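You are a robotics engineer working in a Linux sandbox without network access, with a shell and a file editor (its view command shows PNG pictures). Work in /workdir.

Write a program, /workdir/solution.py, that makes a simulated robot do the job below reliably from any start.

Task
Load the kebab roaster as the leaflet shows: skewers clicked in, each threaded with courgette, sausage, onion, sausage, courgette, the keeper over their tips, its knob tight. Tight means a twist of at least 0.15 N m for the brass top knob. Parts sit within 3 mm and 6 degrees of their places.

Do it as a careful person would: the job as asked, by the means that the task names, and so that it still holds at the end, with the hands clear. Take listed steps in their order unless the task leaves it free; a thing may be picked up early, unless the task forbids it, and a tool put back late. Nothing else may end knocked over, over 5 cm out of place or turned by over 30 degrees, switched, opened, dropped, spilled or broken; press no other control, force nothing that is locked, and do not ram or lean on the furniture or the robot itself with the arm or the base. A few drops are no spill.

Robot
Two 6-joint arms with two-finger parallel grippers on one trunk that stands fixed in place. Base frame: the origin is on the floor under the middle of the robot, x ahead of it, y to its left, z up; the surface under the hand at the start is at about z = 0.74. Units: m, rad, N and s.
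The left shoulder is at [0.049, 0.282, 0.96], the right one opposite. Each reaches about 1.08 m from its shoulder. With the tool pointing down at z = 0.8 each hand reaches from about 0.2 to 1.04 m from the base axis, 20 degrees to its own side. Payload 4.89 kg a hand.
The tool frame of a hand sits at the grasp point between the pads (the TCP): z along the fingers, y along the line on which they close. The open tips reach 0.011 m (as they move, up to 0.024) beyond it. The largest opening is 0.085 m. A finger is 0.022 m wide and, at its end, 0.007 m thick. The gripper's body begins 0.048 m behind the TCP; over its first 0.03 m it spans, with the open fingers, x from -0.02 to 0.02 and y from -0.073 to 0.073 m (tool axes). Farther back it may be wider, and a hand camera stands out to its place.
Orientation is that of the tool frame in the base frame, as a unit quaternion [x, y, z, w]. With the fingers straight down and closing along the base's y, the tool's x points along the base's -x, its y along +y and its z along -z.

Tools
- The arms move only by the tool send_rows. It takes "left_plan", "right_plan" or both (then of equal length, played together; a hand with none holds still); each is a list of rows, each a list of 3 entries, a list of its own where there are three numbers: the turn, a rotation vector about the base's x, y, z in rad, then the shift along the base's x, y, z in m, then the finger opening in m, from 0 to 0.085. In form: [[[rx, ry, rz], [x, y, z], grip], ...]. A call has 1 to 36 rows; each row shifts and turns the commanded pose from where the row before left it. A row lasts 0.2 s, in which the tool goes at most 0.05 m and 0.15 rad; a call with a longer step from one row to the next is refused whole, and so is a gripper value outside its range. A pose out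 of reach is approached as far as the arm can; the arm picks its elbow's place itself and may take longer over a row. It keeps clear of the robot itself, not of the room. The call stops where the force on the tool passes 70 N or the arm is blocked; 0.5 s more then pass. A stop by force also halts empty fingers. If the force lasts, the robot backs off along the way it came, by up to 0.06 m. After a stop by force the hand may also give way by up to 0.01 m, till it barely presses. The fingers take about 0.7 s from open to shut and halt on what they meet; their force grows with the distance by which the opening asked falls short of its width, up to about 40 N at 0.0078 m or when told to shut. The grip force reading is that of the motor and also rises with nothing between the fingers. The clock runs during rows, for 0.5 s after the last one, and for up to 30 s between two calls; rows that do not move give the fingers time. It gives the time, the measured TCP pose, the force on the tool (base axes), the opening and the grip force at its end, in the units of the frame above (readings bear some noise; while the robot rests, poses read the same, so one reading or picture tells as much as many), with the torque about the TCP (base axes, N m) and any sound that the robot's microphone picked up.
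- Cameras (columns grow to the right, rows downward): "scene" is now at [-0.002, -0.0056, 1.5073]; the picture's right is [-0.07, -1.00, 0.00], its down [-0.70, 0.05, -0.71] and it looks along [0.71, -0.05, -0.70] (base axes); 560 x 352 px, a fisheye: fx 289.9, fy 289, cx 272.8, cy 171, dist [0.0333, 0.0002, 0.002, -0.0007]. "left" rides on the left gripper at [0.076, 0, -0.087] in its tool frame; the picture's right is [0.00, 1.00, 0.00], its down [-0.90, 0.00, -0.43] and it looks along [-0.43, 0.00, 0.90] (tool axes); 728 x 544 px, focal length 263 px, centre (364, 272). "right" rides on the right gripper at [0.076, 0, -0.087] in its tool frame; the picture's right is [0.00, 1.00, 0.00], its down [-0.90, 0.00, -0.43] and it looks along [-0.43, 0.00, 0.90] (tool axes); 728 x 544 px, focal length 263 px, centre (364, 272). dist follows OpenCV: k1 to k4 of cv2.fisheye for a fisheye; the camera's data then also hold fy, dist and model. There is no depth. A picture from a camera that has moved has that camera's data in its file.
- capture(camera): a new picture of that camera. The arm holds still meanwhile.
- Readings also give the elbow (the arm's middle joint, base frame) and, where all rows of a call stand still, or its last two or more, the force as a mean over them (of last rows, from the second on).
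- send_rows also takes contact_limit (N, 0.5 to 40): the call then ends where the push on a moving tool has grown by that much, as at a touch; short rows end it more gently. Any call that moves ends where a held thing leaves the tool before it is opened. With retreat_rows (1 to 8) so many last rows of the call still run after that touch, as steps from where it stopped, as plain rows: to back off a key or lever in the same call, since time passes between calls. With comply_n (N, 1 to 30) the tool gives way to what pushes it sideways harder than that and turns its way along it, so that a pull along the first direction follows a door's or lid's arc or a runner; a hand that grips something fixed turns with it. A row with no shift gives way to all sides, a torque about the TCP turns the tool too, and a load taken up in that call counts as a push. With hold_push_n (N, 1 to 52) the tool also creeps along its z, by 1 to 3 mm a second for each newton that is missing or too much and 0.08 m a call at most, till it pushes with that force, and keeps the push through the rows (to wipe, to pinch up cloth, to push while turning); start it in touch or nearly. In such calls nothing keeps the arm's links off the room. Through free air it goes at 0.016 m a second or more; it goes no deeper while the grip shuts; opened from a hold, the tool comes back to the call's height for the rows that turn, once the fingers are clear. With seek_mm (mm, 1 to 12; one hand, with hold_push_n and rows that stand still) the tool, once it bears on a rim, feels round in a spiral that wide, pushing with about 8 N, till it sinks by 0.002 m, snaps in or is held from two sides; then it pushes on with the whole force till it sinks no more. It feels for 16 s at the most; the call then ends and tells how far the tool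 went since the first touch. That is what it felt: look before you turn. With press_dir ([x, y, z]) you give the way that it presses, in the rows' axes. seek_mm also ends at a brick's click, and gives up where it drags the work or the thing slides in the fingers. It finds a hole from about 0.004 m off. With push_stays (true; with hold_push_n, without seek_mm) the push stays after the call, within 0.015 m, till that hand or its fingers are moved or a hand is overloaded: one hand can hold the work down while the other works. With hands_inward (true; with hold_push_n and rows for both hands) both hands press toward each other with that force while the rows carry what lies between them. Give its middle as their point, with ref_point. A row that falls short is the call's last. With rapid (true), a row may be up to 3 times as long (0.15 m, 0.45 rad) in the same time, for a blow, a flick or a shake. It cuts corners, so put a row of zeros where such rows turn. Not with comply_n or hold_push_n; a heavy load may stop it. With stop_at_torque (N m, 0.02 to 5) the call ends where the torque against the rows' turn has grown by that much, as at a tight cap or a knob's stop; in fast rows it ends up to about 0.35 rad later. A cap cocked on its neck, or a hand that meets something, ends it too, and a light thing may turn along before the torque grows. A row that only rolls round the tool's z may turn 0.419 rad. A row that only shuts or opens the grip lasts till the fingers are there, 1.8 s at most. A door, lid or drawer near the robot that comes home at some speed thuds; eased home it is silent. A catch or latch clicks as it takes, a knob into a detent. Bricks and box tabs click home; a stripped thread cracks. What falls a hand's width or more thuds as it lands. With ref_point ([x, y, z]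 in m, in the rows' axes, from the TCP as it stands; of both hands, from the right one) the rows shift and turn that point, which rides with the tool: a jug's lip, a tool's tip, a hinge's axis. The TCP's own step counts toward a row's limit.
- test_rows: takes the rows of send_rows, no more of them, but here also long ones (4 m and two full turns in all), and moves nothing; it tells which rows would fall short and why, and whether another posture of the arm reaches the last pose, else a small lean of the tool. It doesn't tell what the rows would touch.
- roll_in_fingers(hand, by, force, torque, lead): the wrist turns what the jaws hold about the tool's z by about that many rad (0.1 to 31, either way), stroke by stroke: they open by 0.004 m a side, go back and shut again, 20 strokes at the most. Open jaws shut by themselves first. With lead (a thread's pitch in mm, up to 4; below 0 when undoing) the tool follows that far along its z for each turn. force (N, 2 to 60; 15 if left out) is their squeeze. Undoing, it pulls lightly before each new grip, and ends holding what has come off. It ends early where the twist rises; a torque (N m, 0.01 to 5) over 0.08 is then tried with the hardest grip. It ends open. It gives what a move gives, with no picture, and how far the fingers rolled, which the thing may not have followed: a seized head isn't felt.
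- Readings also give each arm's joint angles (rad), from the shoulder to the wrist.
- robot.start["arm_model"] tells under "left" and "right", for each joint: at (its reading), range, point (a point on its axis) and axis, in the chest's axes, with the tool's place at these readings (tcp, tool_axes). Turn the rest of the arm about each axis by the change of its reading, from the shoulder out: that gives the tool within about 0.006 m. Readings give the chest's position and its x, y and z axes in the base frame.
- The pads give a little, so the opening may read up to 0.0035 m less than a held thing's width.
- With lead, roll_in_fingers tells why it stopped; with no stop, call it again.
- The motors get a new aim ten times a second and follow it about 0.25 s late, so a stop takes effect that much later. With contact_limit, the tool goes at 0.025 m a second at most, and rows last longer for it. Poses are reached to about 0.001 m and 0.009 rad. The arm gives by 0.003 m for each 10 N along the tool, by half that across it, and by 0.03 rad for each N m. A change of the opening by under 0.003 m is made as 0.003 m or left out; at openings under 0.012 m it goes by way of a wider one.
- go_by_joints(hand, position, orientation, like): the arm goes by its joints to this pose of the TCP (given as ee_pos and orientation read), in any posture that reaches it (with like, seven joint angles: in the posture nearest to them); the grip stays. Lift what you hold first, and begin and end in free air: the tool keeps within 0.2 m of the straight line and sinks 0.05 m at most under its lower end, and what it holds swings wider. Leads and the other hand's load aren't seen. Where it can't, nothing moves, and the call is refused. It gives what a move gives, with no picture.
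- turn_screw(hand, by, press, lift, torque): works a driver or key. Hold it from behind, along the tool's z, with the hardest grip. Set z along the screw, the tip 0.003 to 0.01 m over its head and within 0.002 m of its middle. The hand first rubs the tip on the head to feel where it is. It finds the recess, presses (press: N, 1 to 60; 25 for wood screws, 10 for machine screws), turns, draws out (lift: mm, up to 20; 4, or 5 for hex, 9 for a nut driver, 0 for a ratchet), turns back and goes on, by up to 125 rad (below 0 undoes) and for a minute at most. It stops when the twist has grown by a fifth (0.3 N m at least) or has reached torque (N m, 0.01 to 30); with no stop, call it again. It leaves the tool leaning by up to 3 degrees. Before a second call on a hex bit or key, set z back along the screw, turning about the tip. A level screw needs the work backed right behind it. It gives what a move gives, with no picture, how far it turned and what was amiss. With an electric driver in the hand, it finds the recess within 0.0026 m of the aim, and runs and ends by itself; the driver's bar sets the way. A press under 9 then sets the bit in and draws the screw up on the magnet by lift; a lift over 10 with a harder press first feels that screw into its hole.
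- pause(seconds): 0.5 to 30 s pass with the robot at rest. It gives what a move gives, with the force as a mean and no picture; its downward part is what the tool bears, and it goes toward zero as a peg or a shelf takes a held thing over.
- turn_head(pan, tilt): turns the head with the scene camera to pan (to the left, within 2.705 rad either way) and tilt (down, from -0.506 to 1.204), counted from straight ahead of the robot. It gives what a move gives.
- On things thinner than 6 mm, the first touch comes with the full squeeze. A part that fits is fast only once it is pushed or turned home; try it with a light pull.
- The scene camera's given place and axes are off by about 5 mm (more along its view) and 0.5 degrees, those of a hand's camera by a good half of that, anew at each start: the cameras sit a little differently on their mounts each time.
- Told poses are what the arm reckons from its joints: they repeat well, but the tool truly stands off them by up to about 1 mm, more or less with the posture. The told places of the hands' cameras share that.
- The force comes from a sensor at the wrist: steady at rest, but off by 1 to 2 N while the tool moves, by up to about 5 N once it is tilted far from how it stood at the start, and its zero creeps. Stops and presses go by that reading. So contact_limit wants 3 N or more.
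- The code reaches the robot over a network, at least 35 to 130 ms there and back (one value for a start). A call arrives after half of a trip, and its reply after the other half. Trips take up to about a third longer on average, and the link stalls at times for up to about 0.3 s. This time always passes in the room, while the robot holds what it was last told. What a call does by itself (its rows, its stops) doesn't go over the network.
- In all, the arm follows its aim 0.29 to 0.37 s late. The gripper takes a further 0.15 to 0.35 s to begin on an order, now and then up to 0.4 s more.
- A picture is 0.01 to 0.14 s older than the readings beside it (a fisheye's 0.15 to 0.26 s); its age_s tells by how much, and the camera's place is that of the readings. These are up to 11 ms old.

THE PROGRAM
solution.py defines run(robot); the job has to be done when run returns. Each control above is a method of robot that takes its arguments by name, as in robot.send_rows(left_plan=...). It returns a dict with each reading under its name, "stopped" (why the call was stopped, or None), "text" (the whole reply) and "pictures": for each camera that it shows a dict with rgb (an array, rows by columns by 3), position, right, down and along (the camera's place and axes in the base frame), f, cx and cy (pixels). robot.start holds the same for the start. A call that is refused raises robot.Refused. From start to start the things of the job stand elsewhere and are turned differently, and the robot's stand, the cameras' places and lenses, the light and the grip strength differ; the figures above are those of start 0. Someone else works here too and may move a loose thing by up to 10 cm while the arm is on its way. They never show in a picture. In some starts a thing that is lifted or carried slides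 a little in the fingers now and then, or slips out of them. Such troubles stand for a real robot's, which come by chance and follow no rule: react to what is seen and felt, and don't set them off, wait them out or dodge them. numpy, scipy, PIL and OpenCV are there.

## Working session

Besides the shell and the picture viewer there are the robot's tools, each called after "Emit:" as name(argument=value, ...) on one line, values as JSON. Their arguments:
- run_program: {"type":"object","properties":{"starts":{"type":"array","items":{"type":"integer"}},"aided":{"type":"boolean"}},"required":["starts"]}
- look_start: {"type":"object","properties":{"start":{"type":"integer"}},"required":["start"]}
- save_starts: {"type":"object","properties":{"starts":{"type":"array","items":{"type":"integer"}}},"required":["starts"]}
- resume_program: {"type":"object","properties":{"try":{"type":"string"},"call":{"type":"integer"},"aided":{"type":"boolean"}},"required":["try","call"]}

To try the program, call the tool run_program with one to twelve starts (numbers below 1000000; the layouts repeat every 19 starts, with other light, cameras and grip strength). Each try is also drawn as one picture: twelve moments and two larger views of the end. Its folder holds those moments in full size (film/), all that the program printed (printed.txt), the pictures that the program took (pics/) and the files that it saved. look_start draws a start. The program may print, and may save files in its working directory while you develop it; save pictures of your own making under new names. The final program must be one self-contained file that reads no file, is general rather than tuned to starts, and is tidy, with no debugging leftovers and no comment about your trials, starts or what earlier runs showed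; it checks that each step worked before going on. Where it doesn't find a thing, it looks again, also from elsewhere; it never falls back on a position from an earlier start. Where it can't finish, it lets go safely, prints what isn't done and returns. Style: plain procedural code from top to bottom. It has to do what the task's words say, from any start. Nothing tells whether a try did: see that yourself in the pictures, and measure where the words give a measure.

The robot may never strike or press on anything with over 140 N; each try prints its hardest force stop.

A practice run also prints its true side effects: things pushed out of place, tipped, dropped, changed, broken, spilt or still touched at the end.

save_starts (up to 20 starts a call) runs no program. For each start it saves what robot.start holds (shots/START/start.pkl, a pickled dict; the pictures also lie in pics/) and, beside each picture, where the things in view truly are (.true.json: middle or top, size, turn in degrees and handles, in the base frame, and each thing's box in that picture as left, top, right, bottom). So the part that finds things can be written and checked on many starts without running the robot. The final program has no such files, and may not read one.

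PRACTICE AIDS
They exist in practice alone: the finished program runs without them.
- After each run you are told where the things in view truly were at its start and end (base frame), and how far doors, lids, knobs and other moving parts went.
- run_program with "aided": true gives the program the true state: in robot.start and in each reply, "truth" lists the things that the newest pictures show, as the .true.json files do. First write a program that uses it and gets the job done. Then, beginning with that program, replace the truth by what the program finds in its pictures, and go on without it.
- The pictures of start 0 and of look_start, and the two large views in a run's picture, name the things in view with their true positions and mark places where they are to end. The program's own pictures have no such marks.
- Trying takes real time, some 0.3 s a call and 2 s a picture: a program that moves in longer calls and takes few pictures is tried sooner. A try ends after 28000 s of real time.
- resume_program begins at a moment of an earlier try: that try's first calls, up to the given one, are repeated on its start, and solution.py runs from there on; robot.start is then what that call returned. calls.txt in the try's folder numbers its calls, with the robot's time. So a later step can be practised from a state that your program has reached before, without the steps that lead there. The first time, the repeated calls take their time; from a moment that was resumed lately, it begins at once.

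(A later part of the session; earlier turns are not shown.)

```bash
cd /workdir && wc -l src/*.py && cat src/p1_core.py src/p2_fit.py
```

```text
  351 src/p1_core.py
  165 src/p2_fit.py
   75 src/p3_room.py
  196 src/p4_find.py
  215 src/p5_plan.py
  204 src/p6_look.py
  307 src/p7_job.py
 1513 total
"""Load the kebab roaster: skewers, five layers of food, keeper, knob.

The hand cameras are calibrated on the roaster and the fingers. Each part is found by fitting its
outline to the edges in the pictures, looked at again in the hand, and set in place under a force guard.
"""
from itertools import product

import cv2
import numpy as np
from scipy.spatial.distance import cdist
from scipy.spatial.transform import Rotation

UP = np.array([0.0, 0.0, 1.0])
SAME = np.zeros(3), np.eye(3)
SIDE = {"left": 1, "right": -1}

# The arms and hands (m).
SHOULDER = {hand: np.array([0.06, 0.42 * side, 0.96]) for hand, side in SIDE.items()}
UPPER_ARM, FOREARM, ARM_OFFSET, WRIST_LINK, TOOL_LENGTH = 0.425, 0.392, 0.134, 0.1, 0.242
WIDE = 0.085
PALM = 0.045
CAMERA_PLACE = np.array([0.076, 0.0, -0.087])
CAMERA_AXES = np.array([[0, -0.90286, -0.42993], [1, 0, 0], [0, -0.42993, 0.90286]])

# What is known of the robot and the room; filled in as the job goes on.
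state = {}


class Failed(Exception):
    """A step did not work, but may be tried again."""


class Stuck(Exception):
    """The job can't go on."""


# ---------------------------------------------------------------- geometry

def unit(v):
    v = np.asarray(v, float)
    return v / np.maximum(np.linalg.norm(v, axis=-1, keepdims=True), 1e-12)


def turn(vector):
    return Rotation.from_rotvec(vector).as_matrix()


def heading(angle):
    return np.array([np.cos(angle), np.sin(angle), 0.0])


def bearing(v):
    return np.arctan2(v[1], v[0])


def wrap(angle, period=2 * np.pi):
    return (angle + period / 2) % period - period / 2


def at_height(p, z):
    return np.array([p[0], p[1], z])


def gap(p, q):
    """Distance in plan."""
    return np.hypot(p[0] - q[0], p[1] - q[1])


def lean_of(axis):
    """The rotation vector that tips the vertical onto the axis."""
    return unit(np.cross(UP, axis)) * np.arccos(np.clip(axis[2], -1, 1))


def tool_axes(yaw=0.0, lean=(0, 0, 0)):
    """Fingers down, turned by yaw (the camera looks that way), then tipped by lean."""
    return turn(lean) @ turn(yaw * UP) @ np.diag([-1.0, 1.0, -1.0])


def pitched(yaw, pitch):
    """Fingers tipped by pitch toward the way that the camera looks."""
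    return tool_axes(yaw, -pitch * heading(yaw + np.pi / 2))


def yaw_and_lean(R):
    lean = lean_of(-R[:, 2])
    return bearing(-turn(-lean) @ R[:, 0]), lean


def compose(a, b):
    """Poses are pairs of a place and a rotation matrix."""
    return a[0] + a[1] @ b[0], a[1] @ b[1]


def invert(a):
    return -a[1].T @ a[0], a[1].T


def shifted(pose, by):
    return pose[0] + by, pose[1]


def tilt_of(pose):
    return np.arccos(np.clip(pose[1][2, 2], -1, 1))


# ---------------------------------------------------------------- the arm's shape and reach

def finger_reach(opening):
    """How far the fingertips stand beyond the TCP; they swing on parallel links."""
    return 0.024 - 0.057 + np.sqrt(0.057 ** 2 - (opening / 2 - 0.006) ** 2)


def hand_boxes(opening, closed=None):
    """The hand as boxes (low and high corners, tool axes), swept from one opening to the other."""
    closed = opening if closed is None else closed
    a, b, tip = closed / 2, opening / 2, finger_reach(closed)
    knuckle = tip - 0.038
    boxes = [[-0.02, -0.043, -0.1, 0.02, 0.043, -PALM], [-0.04, -0.04, -0.2, 0.04, 0.04, -0.095],
             [-0.058, -0.02, -0.127, -0.03, 0.02, -0.08], [0.06, -0.022, -0.124, 0.104, 0.022, -0.077],
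             [0.03, -0.018, -0.127, 0.07, 0.018, -0.1]]
    for box in ([-0.011, a, knuckle, 0.011, b + 0.0075, tip],
                [-0.011, a, knuckle, 0.011, b + 0.014, tip - 0.005],
                [-0.017, a, knuckle - 0.016, 0.017, b + 0.034, knuckle],
                [-0.02, min(a, 0.016), -0.095, 0.02, 0.077, knuckle - 0.014]):
        boxes += [box, [box[0], -box[4], box[2], box[3], -box[1], box[5]]]
    return np.reshape(boxes, (-1, 2, 3))


def box_points(boxes, pose, count=2):
    """A lattice of points in each of the boxes."""
    shares = np.indices((count,) * 3).reshape(3, -1).T / (count - 1)
    return pose[0] + (boxes[:, :1] + shares * (boxes[:, 1:] - boxes[:, :1])).reshape(-1, 3) @ pose[1].T


def arm_points(hand, pose):
    """Points along the forearm and wrist, or None where the arm can't take the pose."""
    p, R = pose
    wrist = p - TOOL_LENGTH * R[:, 2]
    out = wrist - SHOULDER[hand]
    if min(gap(wrist, shoulder) for shoulder in SHOULDER.values()) < 0.25:
        return None
    plane = bearing(out) + SIDE[hand] * np.arcsin(ARM_OFFSET / np.hypot(out[0], out[1]))
    ahead, across = heading(plane), heading(plane + np.pi / 2)
    link = np.cross(R[:, 2], across)
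    if np.linalg.norm(link) < 0.3:
        return None
    link = unit(link)
    bend = wrist - WRIST_LINK * link
    span = np.array([(bend - SHOULDER[hand]) @ ahead, bend[2] - SHOULDER[hand][2]])
    length = np.linalg.norm(span)
    roll = np.arctan2(R[:, 1] @ link, -R[:, 0] @ link)
    if not 0.185 < length < UPPER_ARM + FOREARM - 0.005 or abs(roll) > 2.9:
        return None
    rise = bearing(span) + np.arccos((length ** 2 + UPPER_ARM ** 2 - FOREARM ** 2) / (2 * length * UPPER_ARM))
    elbow = SHOULDER[hand] + UPPER_ARM * (np.cos(rise) * ahead + np.sin(rise) * UP)
    end = bend + SIDE[hand] * ARM_OFFSET * across
    return np.vstack([np.linspace(elbow, end, 6), np.linspace(end, bend, 3)[1:], wrist, wrist - 0.03 * R[:, 2]])


# ---------------------------------------------------------------- moving

def read_pose(hand):
    reply = state["reply"]
    return np.array(reply[hand + "_ee_pos"]), Rotation.from_quat(reply[hand + "_orientation"]).as_matrix()


def tool_pose(hand):
    """The tool's pose, squared with the place of its camera at the last picture."""
    return shifted(read_pose(hand), state["bias"][hand])


def force(hand):
    return np.array(state["reply"][hand + "_wrist_force"])


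def opening(hand):
    return state["reply"][hand + "_opening"]


def blend(a, b, count):
    """So many poses from a to b, turning the way round that doesn't pass the wrist's stop."""
    (yaw0, lean0), (yaw1, lean1) = yaw_and_lean(a[1]), yaw_and_lean(b[1])
    if abs(wrap(yaw1 - yaw0)) < 0.3:
        yaw1 = yaw0 + wrap(yaw1 - yaw0)
    return [(a[0] + t * (b[0] - a[0]), tool_axes(yaw0 + t * (yaw1 - yaw0), lean0 + t * (lean1 - lean0)))
            for t in np.arange(1, count + 1) / count]


def swing(a, b):
    """How far the tool turns on its way from a to b."""
    way = Rotation.from_matrix([R for p, R in [a, *blend(a, b, 4)]])
    return 4 * (way[1:] * way[:-1].inv()).magnitude().max()


def take_reply(hand, reply):
    """Note the readings and sounds. The aim follows the tool wherever the two have parted."""
    state["reply"] = reply
    state["heard"] += [line for line in reply["text"].splitlines() if line.startswith("heard")]
    cut_short = bool(reply["stopped"]) or "out of reach" in reply["text"]
    p, R = compose(invert(state["aim"][hand]), read_pose(hand))
    if cut_short or np.linalg.norm(p) > 0.003 or Rotation.from_matrix(R).magnitude() > 0.025:
        state["aim"][hand] = read_pose(hand)
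    return not cut_short


def send(hand, poses, **options):
    """Play the poses as rows. Tells whether they were played to the end."""
    steps = [[Rotation.from_matrix(b[1] @ a[1].T).as_rotvec().tolist(), (b[0] - a[0]).tolist(), state["grip"][hand]]
             for a, b in zip([state["aim"][hand], *poses], poses)]
    for first in range(0, len(steps), 36):
        state["aim"][hand] = poses[first:first + 36][-1]
        if not take_reply(hand, state["robot"].send_rows(**{hand + "_plan": steps[first:first + 36]}, **options)):
            return False
    return True


def move(hand, *stations, step=0.04, angle=0.13, **options):
    """Move through the stations in straight lines. Tells whether the tool got there."""
    poses = [state["aim"][hand]]
    for station in stations:
        rows = max(np.linalg.norm(station[0] - poses[-1][0]) / step, swing(poses[-1], station) / angle, 1)
        poses += blend(poses[-1], station, int(np.ceil(rows - 1e-6)))
    return send(hand, poses[1:], **options)


def move_by(hand, shift, **options):
    return move(hand, shifted(state["aim"][hand], shift), **options)


def rest(hand, rows=2, **options):
    return send(hand, [state["aim"][hand]] * rows, **options)


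def set_grip(hand, width):
    state["grip"][hand] = float(np.clip(width, 0, WIDE))
    rest(hand, 1)


def settle(hand, pose, point=np.zeros(3), tolerance=0.0006):
    """Bring a point that rides with the tool to where it is in the given pose, by the readings."""
    target = pose[0] + pose[1] @ point
    aim = shifted(pose, -state["bias"][hand])
    for attempt in range(4):
        if not move(hand, aim, step=0.015, angle=0.08):
            return False
        p, R = tool_pose(hand)
        error = target - p - R @ point
        if np.linalg.norm(error * [1, 1, 0.5]) < tolerance:
            break
        aim = shifted(aim, (0.8 if attempt == 0 else 0.6) * error)
    return True


# ---------------------------------------------------------------- cameras

def look(hand):
    """A view from a hand's camera."""
    picture = state["robot"].capture(camera=hand)["pictures"][hand]
    R = np.column_stack([picture["right"], picture["down"], picture["along"]]) @ CAMERA_AXES.T
    tool = picture["position"] - R @ CAMERA_PLACE + state["offset"][hand], R
    state["bias"][hand] = tool[0] - read_pose(hand)[0]
    view = dict(hand=hand, rgb=picture["rgb"], tool=tool, opening=opening(hand), f=picture["f"],
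                middle=np.array([picture["cx"], picture["cy"]]) - 0.5)
    return develop(mounted(view, state["mount"][hand]))


def mounted(view, error):
    """The view with its camera's pose, given the shift and turn of the camera on its mount."""
    eye, axes = compose(view["tool"], (CAMERA_PLACE + error[:3], turn(error[3:6]) @ CAMERA_AXES))
    return dict(view, eye=eye, axes=axes)


def develop(view):
    """Add the smoothed picture, its tints (log red/green, log blue/green) and its edges (strength at twice the angle)."""
    logs = np.log(cv2.GaussianBlur(view["rgb"].astype(np.float32), (0, 0), 0.7) + 12)
    image = cv2.GaussianBlur(16 * np.sqrt(view["rgb"].astype(np.float32) + 4), (0, 0), 0.7)
    du, dv = (cv2.Sobel(image, -1, *way, scale=1 / 8) for way in ((1, 0), (0, 1)))
    energy = (du * du + dv * dv).sum(2)
    grain = 3.0 + 2.5 * np.sqrt(np.median(energy))
    field = np.dstack([(du * du - dv * dv).sum(2), 2 * (du * dv).sum(2)]) / (energy + grain ** 2)[..., None]
    boxes = hand_boxes(view["opening"])[[0, *range(5, 13)]] + [[-0.0005], [0.0005]]
    return dict(view, image=image, tints=logs[..., [0, 2]] - logs[..., 1:2], field=field, grain=grain, hand_boxes=boxes)


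def project(view, points):
    local = (points - view["eye"]) @ view["axes"]
    return view["middle"] + view["f"] * local[..., :2] / np.maximum(local[..., 2:], 1e-3)


def on_level(view, pixels, z):
    """Where the rays through the pixels meet the height z."""
    flat = (np.asarray(pixels) - view["middle"]) / view["f"]
    rays = flat @ view["axes"][:, :2].T + view["axes"][:, 2]
    return view["eye"] + rays * (z - view["eye"][2]) / np.minimum(rays[..., 2:], -1e-3)


def sample(image, pixels, how=cv2.INTER_LINEAR):
    """The image's values at the pixels (any array of them); zero outside the image."""
    flat = np.clip(np.reshape(pixels, (-1, 2)), -9, 9999).astype(np.float32)
    padded = np.resize(flat, ((len(flat) + 999) // 1000, 1000, 2))
    values = cv2.remap(image, padded, None, how).reshape(-1, *image.shape[2:])
    return values[:len(flat)].reshape(*np.shape(pixels)[:-1], *image.shape[2:])


def in_sight(view, points):
    """Which points lie in the picture and not behind the hand."""
    rays = points - view["eye"]
    seen = (abs(project(view, points) - view["middle"]) < view["middle"] - 4).all(1) & (rays @ view["axes"][:, 2] > 0.02)
    low = seen & (rays @ view["axes"][:, 1] > 0)
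    p, R = view["tool"]
    crossings = (view["hand_boxes"][:, :, None] - (view["eye"] - p) @ R) / (rays[low] @ R + 1e-9)
    seen[low] = (crossings.min(1).max(2) > np.minimum(crossings.max(1).min(2), 1)).all(0)
    return seen


def plan_grid(middle, half, cell, z):
    """A level grid of points, rows along x and columns along y."""
    x, y = np.meshgrid(np.arange(-half[0], half[0], cell), np.arange(-half[1], half[1], cell), indexing="ij")
    return np.stack([middle[0] + x, middle[1] + y, np.full_like(x, z)], -1)


def begin(robot):
    state.update(robot=robot, reply=robot.start, heard=[], grip={hand: WIDE for hand in SIDE},
                 things=[], hand=None, load=None, hold=None, mount={hand: np.zeros(6) for hand in SIDE})
    state["aim"] = {hand: read_pose(hand) for hand in SIDE}
    state["bias"] = {hand: np.zeros(3) for hand in SIDE}
    state["offset"] = {hand: np.zeros(3) for hand in SIDE}


def parking(hand):
    return np.array([0.42, 0.47 * SIDE[hand], 1.06]), tool_axes()


def spot_roaster():
    """The roaster's rough place: a dark disc on a light ground, in the scene camera's picture."""
    grid = plan_grid((0.75, 0), (0.4, 0.5), 0.004, 0.765)
    radius = np.linalg.norm(plan_grid((0, 0), (0.108, 0.11), 0.004, 0), axis=2)
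    around, inside = (radius > 0.092) & (radius < 0.105), (radius > 0.05) & (radius < 0.083)
    for pan, tilt in ((0, 0.78), (0.3, 0.7), (-0.3, 0.7)):
        state["reply"] = state["robot"].turn_head(pan=pan, tilt=tilt)
        state["robot"].pause(seconds=0.5)
        picture = state["robot"].capture(camera="scene")["pictures"]["scene"]
        local = (grid - picture["position"]) @ np.column_stack([picture["right"], picture["down"], picture["along"]])
        off_axis = np.arccos(unit(local)[..., 2:])
        bent = off_axis * np.polyval([*picture["dist"][::-1], 1], off_axis ** 2)
        pixels = unit(local[..., :2]) * bent * [picture["f"], picture["fy"]] + [picture["cx"], picture["cy"]]
        light = np.log(sample(picture["rgb"], pixels).mean(2) + 30)
        score = cv2.filter2D(light, -1, around / around.sum() - inside / inside.sum())
        if score.max() > 0.5:
            return grid[np.unravel_index(score.argmax(), score.shape)]
    raise Stuck("the roaster was not found")


# ---------------------------------------------------------------- shapes and their outlines

def ring(x, y, radius, z, spacing=0.0025):
    """Points round a level circle, each with its outward direction."""
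    angles = np.linspace(0, 2 * np.pi, int(np.clip(2 * np.pi * radius / spacing, 10, 90)), endpoint=False)
    out = np.column_stack([np.cos(angles), np.sin(angles), 0 * angles])
    return np.hstack([[x, y, z] + radius * out, out])


def make_shape(cylinders=(), rings=(), lines=(), **more):
    """A shape from upright cylinders (x, y, radius, low, high), rings (x, y, radius, z) and straight lines."""
    none = [np.zeros((0, 6))]
    circles = np.vstack(none + [ring(*r) for r in [*rings, *[(*c[:3], z) for c in cylinders for z in c[3:]]]])
    edges = [np.hstack([circles[:, :3], np.cross(UP, circles[:, 3:])])]
    for a, b in np.reshape(lines, (-1, 2, 3)):
        edges.append(np.linspace([*a, *unit(b - a)], [*b, *unit(b - a)], int(np.clip(np.linalg.norm(b - a) / 0.002, 3, 50))))
    flanks = [(x, y, z, side * radius) for x, y, radius, low, high in cylinders for side in (-1, 1)
              for z in np.linspace(low, high, int(np.clip((high - low) / 0.003, 0, 30)) + 2)[1:-1]]
    walls = np.vstack(none + [ring(x, y, radius, z, 0.005) for x, y, radius, low, high in cylinders
                              for z in np.linspace(low + 0.0015, high - 0.0015, int((high - low) / 0.007) + 2)])
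    halo = np.vstack(none + [ring(x, y, radius + 0.0025, z, 0.004) for x, y, radius, low, high in cylinders
                             for z in np.linspace(low - 0.0025, high + 0.0025, 4)])
    boxes = [[x - radius, y - radius, low, x + radius, y + radius, high] for x, y, radius, low, high in cylinders]
    return dict(edges=np.vstack(edges), flanks=np.reshape(flanks, (-1, 4)), solids=np.reshape(cylinders, (-1, 5)),
                boxes=np.reshape(boxes, (-1, 2, 3)), walls=walls, halo=halo[:, :3], skin=np.vstack([*edges, walls])[:, :3], **more)


def skin(shape, pose):
    """Points all over the shape's surface."""
    return pose[0] + shape["skin"] @ pose[1].T


def behind(view, points, shape, pose):
    """Which points the shape hides."""
    points = (points - pose[0]) @ pose[1]
    rays = (view["eye"] - pose[0]) @ pose[1] - points + 1e-9
    x, y, radius, low, high = shape["solids"].T[..., None]
    sunk = shape.get("sunk", 0) + 2e-4
    enter, leave = np.sort([(z - points[:, 2]) / rays[:, 2] for z in (low + sunk, high - sunk)], 0).clip(0, 1)
    dx, dy = points[:, 0] - x, points[:, 1] - y
    t = np.clip(-(dx * rays[:, 0] + dy * rays[:, 1]) / (rays[:, :2] ** 2).sum(1), enter, leave)
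    return ((leave > enter) & (np.hypot(dx + t * rays[:, 0], dy + t * rays[:, 1]) < radius - 1e-5)).any(0)


def visible(view, points, blockers):
    seen = in_sight(view, points)
    for blocker in blockers:
        seen &= ~behind(view, points, *blocker)
    return seen


def outline(view, shape, pose, others=()):
    """The shape's visible edges: their points and their normals in the picture, which shrink as an edge is seen end on."""
    middles, radii = shape["flanks"][:, :3], shape["flanks"][:, 3:]
    toward = ((view["eye"] - pose[0]) @ pose[1] - middles) * [1, 1, 0]
    k = np.clip(radii / np.linalg.norm(toward, axis=1, keepdims=True), -1, 1)
    toward = unit(toward)
    flanks = middles + radii * (k * toward + np.sqrt(1 - k * k) * toward[:, [1, 0, 2]] * [-1, 1, 0])
    points = pose[0] + np.vstack([shape["edges"][:, :3], flanks]) @ pose[1].T
    tangents = np.vstack([shape["edges"][:, 3:], np.tile(UP, (len(flanks), 1))]) @ pose[1].T
    seen = visible(view, points, [(shape, pose), *others]) | shape.get("of_hand", False)
    points, tangents = points[seen], tangents[seen]
    along = unit(project(view, points + 1e-4 * tangents) - project(view, points))
    breadth = (1 - (unit(points - view["eye"]) * tangents).sum(1, keepdims=True) ** 2).clip(1e-6) ** 0.25
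    return points, along[:, ::-1] * [1, -1] * breadth


def visible_walls(view, shape, pose, others=()):
    """Points on the shape's walls that face the camera."""
    points, out = pose[0] + shape["walls"][:, :3] @ pose[1].T, shape["walls"][:, 3:] @ pose[1].T
    facing = (unit(view["eye"] - points) * out).sum(1) > 0.3
    return points[facing & visible(view, points, [(shape, pose), *others])]


def edge_terms(view, points, normals, reach):
    """For each point of an outline: pixels to the nearest edge, its weight, and pixels gained per metre moved."""
    steps, normals = np.arange(-reach - 1, reach + 1.01, 0.5), unit(normals)
    line = project(view, points)[:, None] + steps[:, None] * normals[:, None]
    profile = sum(sample(view["image"], line + k * normals[:, None, ::-1] * [1, -1], cv2.INTER_CUBIC)
                  for k in (-1, 0, 1)) / 3
    slope = np.linalg.norm(profile[:, 2:] - profile[:, :-2], axis=2)
    before, here, after = slope[:, :-2], slope[:, 1:-1], slope[:, 2:]
    strength = (here >= before) * (here >= after) * here ** 2 / (here ** 2 + view["grain"] ** 2)
    best = np.arange(len(points)), (strength * here ** 0.3 * np.exp(-0.5 * (steps[2:-2] / reach) ** 2)).argmax(1)
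    offsets = steps[2:-2][best[1]] + 0.25 * ((before - after) / np.minimum(before - 2 * here + after, -1e-6))[best]
    local = (points - view["eye"]) @ view["axes"]
    gains = np.column_stack([normals, -(normals * local[:, :2]).sum(1) / local[:, 2]]) * view["f"] / local[:, 2:]
    return offsets.clip(-reach, reach), strength[best], gains @ view["axes"].T


def robust_step(J, offsets, weights, x, sigma, reach):
    """The change of the parameters x that best explains the offsets, with x held to zero by sigma."""
    scale, step = max(reach / 3, 0.4), np.zeros(len(x))
    for _ in range(6):
        w = weights / (scale ** 2 + (offsets - J @ step) ** 2) / 4
        step = np.linalg.solve(J.T @ (J * w[:, None]) + np.diag(1 / sigma ** 2), J.T @ (w * offsets) - x / sigma ** 2)
    return step


def fit_pose(views, shape, pose, sigma, reaches=(4, 3, 2, 1.5), others=(), axes=np.eye(3), pivot=0.0):
    """The pose that lays the outline on the edges.

    sigma tells how far the point at the height pivot may shift along the axes, and the shape turn about them.
    """
    x, now, start = np.zeros(6), pose, pose[0] + pivot * pose[1][:, 2]
    for reach in reaches:
        terms = []
        for view in views:
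            points, normals = outline(view, shape, now, others)
            if len(points):
                offsets, weights, gains = edge_terms(view, points, normals, reach)
                levers = points - start - axes @ x[:3]
                terms.append((np.hstack([gains @ axes, np.cross(levers, gains) @ axes]), offsets, weights))
        if terms:
            x = x + robust_step(*map(np.concatenate, zip(*terms)), x, np.array(sigma) + 1e-7, reach)
            R = turn(axes @ x[3:]) @ pose[1]
            now = start + axes @ x[:3] - pivot * R[:, 2], R
    return now


def edge_scores(views, shape, pose, others=(), shifts=np.zeros((1, 3))):
    """The share of the outline that edges in the pictures bear out, for each shift of the shape."""
    total, count = np.zeros(len(shifts)), 10
    for view in views:
        points, normals = outline(view, shape, pose, others)
        if len(points):
            u, v = normals.T
            field = sample(view["field"], project(view, points + shifts[:, None]))
            total += field[..., 0] @ (u * u - v * v) + field[..., 1] @ (2 * u * v)
            # Half of the measure is the same however the shape is turned, so a pose gains by explaining more edges.
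            unblocked = visible(view, pose[0] + shape["edges"][:, :3] @ pose[1].T, others)
            count += 0.5 * (normals ** 2).sum() + 0.3 * unblocked.mean() * (len(shape["edges"]) + len(shape["flanks"]))
    return total / count


def tint_scores(views, shape, pose, others, shifts):
    """How cleanly the shape's tint sets its walls off from what is round it, for each shift of the shape."""
    total, count = np.zeros(len(shifts)), 3
    for view in views:
        walls, halo = visible_walls(view, shape, pose, others), pose[0] + shape["halo"] @ pose[1].T
        halo = halo[visible(view, halo, others) & ~behind(view, halo + 0.05 * unit(halo - view["eye"]), dict(shape, sunk=-0.001), pose)]
        if len(walls) and len(halo):
            inner, outer = (sample(view["tints"], project(view, part + shifts[:, None])) @ shape["tint"] for part in (walls, halo))
            step = inner.mean(1) - outer.mean(1)
            total += len(walls) * step / np.sqrt(step ** 2 + 3 * (inner.var(1) + outer.var(1)) + 0.08 ** 2)
            count += len(walls)
    return total / count


def scores(views, shape, pose, others=(), shifts=np.zeros((1, 3))):
    """How well the pictures bear out the shape at the pose (1 at best), for each shift of it."""
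    ways = [edge_scores, tint_scores] if "tint" in shape else [edge_scores]
    return np.mean([way(views, shape, pose, others, shifts) for way in ways], axis=0)


def best_shift(views, shape, pose, half, cell, others=(), resting=False):
    """The best score within a level square round the pose, and the pose that has it."""
    shifts = plan_grid((0, 0), (half + 1e-6, half + 1e-6), cell, 0).reshape(-1, 3)
    if resting:
        points = skin(shape, pose)[::2] + shifts[:, None]
        shifts[:, 2] = (ground(points) - points[..., 2]).max(1)
    found = scores(views, shape, pose, others, shifts)
    return found.max(), shifted(pose, shifts[found.argmax()])
```

```bash
cd /workdir && cat src/p3_room.py src/p4_find.py
```

```text
# ---------------------------------------------------------------- the roaster, the board and the leaflet

# Heights on the roaster count from its foot.
TRAY_FLOOR, TRAY_RIM, SOCKET_TOP, POST_SHOULDER, STUD_TOP = 0.0098, 0.018, 0.024, 0.142, 0.167
SOCKETS = 0.048 * np.array([heading(angle) for angle in np.radians([180, 60, -60])])
ROASTER_RINGS = [(0, 0, 0.088, TRAY_RIM), (0, 0, 0.0838, TRAY_RIM + 0.0003), (0, 0, 0.0778, TRAY_FLOOR),
                 *[(x, y, 0.0029, SOCKET_TOP) for x, y, _ in SOCKETS]]
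ROASTER = make_shape([(0, 0, 0.0064, TRAY_FLOOR, POST_SHOULDER), (0, 0, 0.0028, POST_SHOULDER, STUD_TOP),
                      *[(x, y, 0.008, TRAY_FLOOR, SOCKET_TOP) for x, y, _ in SOCKETS]], ROASTER_RINGS)

# The board's pose is that of the middle of its top, the leaflet's that of the middle of its foot.
BOARD_HALF, BOARD_THICKNESS = np.array([0.16, 0.43]), 0.012
BOARD = make_shape(lines=[np.array(line) * [*(side * BOARD_HALF), 0] for side in (-1, 1)
                          for line in ([[1, -0.95, 0], [1, 0.95, 0]], [[-0.9, 1, 0], [0.9, 1, 0]])])
LEAFLET_HALF, LEAFLET_SLOPE = 0.211, np.array([0.488, 0, 0.873])
LEAFLET = make_shape(lines=[[[0, -LEAFLET_HALF, 0], [0, LEAFLET_HALF, 0]],
                            *[[[0, y, 0], [0, y, 0] + 0.22 * LEAFLET_SLOPE] for y in (-LEAFLET_HALF, LEAFLET_HALF)]])


def pad_shape(width):
    """The edges of the finger pads that the hand's camera sees."""
    lines = np.array([[[-0.01, 0, -0.034], [-0.01, 0, -0.006]], [[-0.005, 0, 0], [0.006, 0, 0]],
                      [[0.0092, 0.002, 0], [0.0092, 0.006, 0]], [[0.0092, 0.0086, -0.03], [0.0092, 0.0086, -0.001]]])
    lines += [0, width / 2, finger_reach(width)]
    return dict(make_shape(lines=[lines, lines * [1, -1, 1]]), of_hand=True)


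def calibrate(views, roaster):
    """Fit the place of a camera on its mount, and with it the roaster's pose."""
    sigma = np.array([0.004] * 3 + [0.006] * 3 + [0.01, 0.01, 0.01, 1e-6, 1e-6, 0.1])
    x = np.zeros(12)
    for reach in (10, 8, 7, 5, 4, 3, 2, 2, 1.5, 1.5):
        now = roaster[0] + x[6:9], turn(x[9:]) @ roaster[1]
        terms = []
        for view in views:
            view = mounted(view, x[:6])
            R = view["tool"][1]
            for shape, pose, is_roaster in ((ROASTER, now, 1), (pad_shape(view["opening"]), view["tool"], 0)):
                points, normals = outline(view, shape, pose)
                offsets, weights, gains = edge_terms(view, points, normals, reach)
                J = np.hstack([-gains @ R, -np.cross(points - view["eye"], gains) @ R,
                               is_roaster * gains, is_roaster * np.cross(points - now[0], gains)])
                terms.append((J, offsets, weights * (1 if is_roaster else 0.3)))
        x += robust_step(*map(np.concatenate, zip(*terms)), x, sigma, reach)
    return x[:6], (roaster[0] + x[6:9], turn(x[9:]) @ roaster[1])


def find_board_and_leaflet(views):
    foot, R = state["roaster"]
    board = best_shift(views, BOARD, (foot - 0.045 * R[:, 0], R), 0.03, 0.003)[1]
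    state["board"] = fit_pose(views, BOARD, board, [0.01, 0.01, 0, 0, 0, 0.05])
    behind_board = foot + 0.18 * R[:, 0] - (BOARD_THICKNESS - 0.004) * UP
    tries = [best_shift(views, LEAFLET, (behind_board + y * R[:, 1], turn(yaw * UP) @ R), 0.06, 0.004)
             for yaw in np.arange(-0.3, 0.31, 0.025) for y in (-0.06, 0.06)]
    state["leaflet"] = fit_pose(views, LEAFLET, max(tries, key=lambda t: t[0])[1], [0.02, 0.02, 0, 0, 0, 0.1], (6, 4, 3, 2))


def board_margin(points):
    """How far inside the board's edge the points are."""
    return (BOARD_HALF - abs((points - state["board"][0]) @ state["board"][1][:, :2])).min(-1)


def ground(points, overhang=0.0):
    """The height of the table, the board or the roaster's tray under the points."""
    in_tray = np.linalg.norm((points - state["roaster"][0])[..., :2], axis=-1) < 0.08
    return state["board"][0][2] - BOARD_THICKNESS * (board_margin(points) < -overhang) + TRAY_FLOOR * in_tray


def leaflet_clearance(points):
    """How far the points are from the leaflet and its stand."""
    local = (points - state["leaflet"][0]) @ state["leaflet"][1]
    before = local[..., 2] * LEAFLET_SLOPE[0] - local[..., 0] * LEAFLET_SLOPE[2]
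    return np.maximum(before, abs(local[..., 1]) - LEAFLET_HALF)


# ---------------------------------------------------------------- finding the loose things

def food_shape(radius, height, tint, width):
    """A slice with a countersunk hole through it."""
    return make_shape([(0, 0, radius, 0, height)], [(0, 0, 0.0031, 0.0012), (0, 0, 0.0031, height - 0.0012)],
                      sunk=0.0012, tint=unit(tint), middle=height / 2, width=width, height=height, deepest=0.009)


# A thing's pose is that of its foot. The pads grip a wall, "width" across and "height" high, whose centre
# lies "middle" above the foot; the fingertips may go "deepest" past that centre.
COLLAR_LOW, COLLAR_HIGH, SKEWER_LENGTH, HOLDER_HEIGHT = 0.012, 0.0154, 0.1365, 0.016
KEEPER_ARMS = [[r * unit(eye) + side * unit(np.cross(UP, eye)) + 0.003 * UP for r in (0.012, 0.038)]
               for eye in SOCKETS for side in (-0.005, 0.005)]
SHAPES = dict(
    courgette=food_shape(0.0199, 0.0198, (-0.55, -0.83), 0.041),
    sausage=food_shape(0.0128, 0.024, (0.96, -0.27), 0.0265),
    onion=food_shape(0.0162, 0.0168, (0.75, 0.66), 0.034),
    knob=make_shape([(0, 0, 0.0082, 0, 0.008), (0, 0, 0.0147, 0.0095, 0.0204)], [(0, 0, 0.0032, 0)],
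                    tint=unit((0.3, -0.95)), middle=0.015, width=0.03, height=0.011, deepest=0.007),
    keeper=make_shape([(0, 0, 0.011, 0, 0.0143), *[(x, y, 0.0096, 0, 0.0042) for x, y, _ in SOCKETS]],
                      [(0, 0, 0.0031, 0.0143), *[(x, y, 0.0038, 0.0042) for x, y, _ in SOCKETS]], KEEPER_ARMS,
                      middle=0.009, width=0.022, height=0.011, deepest=0.0035),
    skewer=make_shape([(0, 0, 0.0024, 0, SKEWER_LENGTH - 0.0015), (0, 0, 0.0087, COLLAR_LOW, COLLAR_HIGH)],
                      middle=SKEWER_LENGTH - PALM + 0.005, width=0.0048, height=0.04, deepest=0.024),
    holder=make_shape([(0, 0, 0.0118, 0, HOLDER_HEIGHT - 0.0004)], middle=0.008, width=0.024))

# A skewer in its holder, with the skewer's pose.
IN_HOLDER = HOLDER_HEIGHT - COLLAR_LOW
SHAPES["stand"] = make_shape([(0, 0, 0.0118, -IN_HOLDER, COLLAR_LOW - 0.0004), (0, 0, 0.0087, COLLAR_LOW, COLLAR_HIGH),
                              (0, 0, 0.0024, COLLAR_HIGH, SKEWER_LENGTH - 0.0015)], middle=0.008, width=0.024)
FOOD = ("courgette", "sausage", "onion")
LAYERS = ("courgette", "sausage", "onion", "sausage", "courgette")
NEEDED = dict(skewer=3, courgette=6, sausage=6, onion=3, keeper=1, knob=1)


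def middle_of(kind, pose):
    return pose[0] + SHAPES[kind]["middle"] * pose[1][:, 2]


def place_of(thing):
    return middle_of(thing["kind"], thing["pose"])


def add_thing(kind, pose):
    state["things"].append(dict(kind=kind, pose=pose, fitted=False, inspected=False, failures=[]))


def forget(thing):
    state["things"] = [other for other in state["things"] if other is not thing]


def loose(kind=None):
    return [thing for thing in state["things"] if not thing["fitted"] and kind in (None, thing["kind"])]


def missing(kind):
    return NEEDED[kind] - sum(thing["kind"] == kind for thing in state["things"])


def blockers(views, place, but=None):
    """The shapes that may stand between the views and the place."""
    sight = np.vstack([np.linspace(place, view["eye"], 20) for view in views])
    bodies = [(SHAPES[thing["kind"]], thing["pose"]) for thing in state["things"] if thing is not but]
    return [body for body in [(ROASTER, state["roaster"]), *bodies] if cdist(skin(*body)[::5], sight).min() < 0.035]


def beside_board(view, points):
    """The tints that the view shows at the points, less that of the board."""
    if "board_tint" not in view:
        board = plan_grid(state["board"][0], BOARD_HALF - 0.01, 0.01, state["board"][0][2]).reshape(-1, 3)
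        board = board[in_sight(view, board) & (np.linalg.norm(board - state["roaster"][0], axis=1) > 0.1)]
        pixels = project(view, np.vstack([board, state["board"][0]]))
        exposed = sample(view["rgb"], pixels).max(1) < 250
        view["board_tint"] = np.median(np.vstack([sample(view["tints"], pixels)[exposed], [0.1, -0.15]]), axis=0)
    return sample(view["tints"], project(view, points)) - view["board_tint"]


def likeness(kind, tints):
    """How much the tints are those of the kind."""
    along = SHAPES[kind]["tint"]
    return tints @ along - abs(tints @ [along[1], -along[0]])


def has_colour(views, kind, pose, others):
    if "tint" not in SHAPES[kind]:
        return True
    walls = [(view, visible_walls(view, SHAPES[kind], pose, others)) for view in views]
    tints = [beside_board(view, points) for view, points in walls if len(points)]
    return len(tints) > 0 and likeness(kind, np.median(np.vstack(tints), axis=0)) > 0.06


def roundness(view):
    """A map of the picture that is high where edges run in all directions."""
    strength = np.linalg.norm(view["field"], axis=2)
    blurred = cv2.GaussianBlur(np.dstack([view["field"] * strength[..., None], strength ** 2]), (0, 0), 8)
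    return blurred[..., 2] - np.linalg.norm(blurred[..., :2], axis=2)


def candidates(views):
    """Places on the table where something may lie, the likeliest first."""
    p, R = state["board"]
    grid = p + plan_grid((0.06, 0), (0.265, 0.58), 0.004, 0.012) @ R.T
    points = grid.reshape(-1, 3)
    total, count = np.zeros(len(points)), np.zeros(len(points))
    for view in views:
        seen = in_sight(view, points) & (np.linalg.norm(points - view["eye"], axis=1) < 0.45)
        total += seen * np.sqrt(sample(roundness(view), project(view, points)).clip(0))
        count += seen
    likely = ((leaflet_clearance(points - 0.016 * UP) > 0.008) * total / (count + 0.3)).reshape(grid.shape[:2])
    peaks = (likely == cv2.dilate(likely, np.ones((7, 7)))) & (likely > 0.18)
    return grid[peaks][np.argsort(-likely[peaks])]


def nearest_views(views, place, count=4):
    round_it = place + ring(0, 0, 0.015, 0)[:, :3]
    seeing = [view for view in views if in_sight(view, round_it).mean() > 0.85]
    return sorted(seeing, key=lambda view: np.linalg.norm(view["eye"] - place))[:count]


def attitudes(kind, any_way):
    """The ways that a thing of this kind may be turned."""
    if kind == "keeper":
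        return [turn(yaw * UP) for yaw in np.radians(range(0, 120, 5))]
    tilts = [(0, 1)]
    if any_way and kind in FOOD:
        tilts += [(26, 8), (55, 12), (90, 16)]
    if any_way and kind == "knob":
        tilts += [(26, 8), (62, 12), (90, 16), (120, 12), (154, 8), (180, 1)]
    return [turn(np.radians(tilt) * heading(2 * np.pi * k / count)) for tilt, count in tilts
            for k in range(count // 2 if tilt == 90 and kind in FOOD else count)]


def guess(views, kind, place, others, any_way):
    """The best score and pose of a thing of this kind near the place. Its edges tell best how it is turned."""
    shape, found = SHAPES[kind], [(0, 0, None)]
    tries = [best_shift(views, shape, (place - shape["middle"] * R[:, 2], R), 0.018, 0.002, others, resting=True)
             for R in attitudes(kind, any_way)]
    for score, pose in sorted(tries, key=lambda t: -t[0] - 0.1 * (tilt_of(t[1]) < 0.01))[:10 if any_way else 2]:
        if score > 0.2:
            lift, lean, doubt = (0.002, 0.2, 0.03) if np.sin(tilt_of(pose)) > 0.01 else (0.0004, 0.01, 0)
            pose = fit_pose(views, shape, pose, [0.004, 0.004, lift, lean, lean, 0.2], (4, 3, 2, 2, 1.5), others,
                            pivot=shape["middle"])
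            if has_colour(views, kind, pose, others):
                score, edges = (way(views, shape, pose, others)[0] - doubt for way in (scores, edge_scores))
                found.append((score + edges, score, right_way_up(kind, pose)))
    return max(found, key=lambda t: t[0])[1:]


def right_way_up(kind, pose):
    """A slice is the same at both ends, so its lower end counts as its foot."""
    if kind in FOOD and pose[1][2, 2] < 0:
        return compose(pose, (SHAPES[kind]["height"] * UP, turn([np.pi, 0, 0])))
    return pose


def occupied(place, margin=0.0):
    """Whether a known thing, a socket or the post is at the place."""
    posts = state["roaster"][0] + np.vstack([SOCKETS, np.zeros(3)]) @ state["roaster"][1].T
    return (min(gap(place, post) for post in posts) < 0.01 or
            any(np.linalg.norm(place_of(thing) - place) < 0.6 * SHAPES[thing["kind"]]["width"] + margin for thing in state["things"]))


def accept(kind, pose):
    if occupied(middle_of(kind, pose), 0.005) or missing("skewer" if kind == "stand" else kind) <= 0:
        return
    if kind == "stand":
        add_thing("holder", shifted(pose, -IN_HOLDER * UP))
        add_thing("skewer", pose)
    else:
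        add_thing(kind, pose)


def find_things(views):
    """Look through the views for the things that are not accounted for, the plain cases first."""
    places = [(place, nearest_views(views, place)) for place in candidates(views)]
    for kinds, any_way, sure, fair in ((FOOD, False, 0.66, 0.66), (["stand"], False, 0.45, 0.35),
                                       (["keeper"], False, 0.48, 0.35), ([*FOOD, "knob"], True, 0.6, 0.45)):
        doubtful = []
        for place, near in places:
            wanted = [kind for kind in kinds if missing("skewer" if kind == "stand" else kind) > 0]
            if len(near) < 2 or not wanted or occupied(place):
                continue
            patch = place + plan_grid((0, 0), (0.026, 0.026), 0.002, 0).reshape(-1, 3)
            tints = np.vstack([beside_board(view, patch) for view in near])
            wanted = [kind for kind in wanted if "tint" not in SHAPES[kind] or (likeness(kind, tints) > 0.13).mean() > 0.018]
            if wanted:
                others = blockers(near, place)
                score, pose, kind = max([(*guess(near, kind, place, others, any_way), kind) for kind in wanted], key=lambda t: t[0])
                if score > sure:
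                    accept(kind, pose)
                elif score > fair:
                    doubtful.append((score, pose, kind))
        for score, pose, kind in sorted(doubtful, key=lambda t: -t[0]):
            accept(kind, pose)
```

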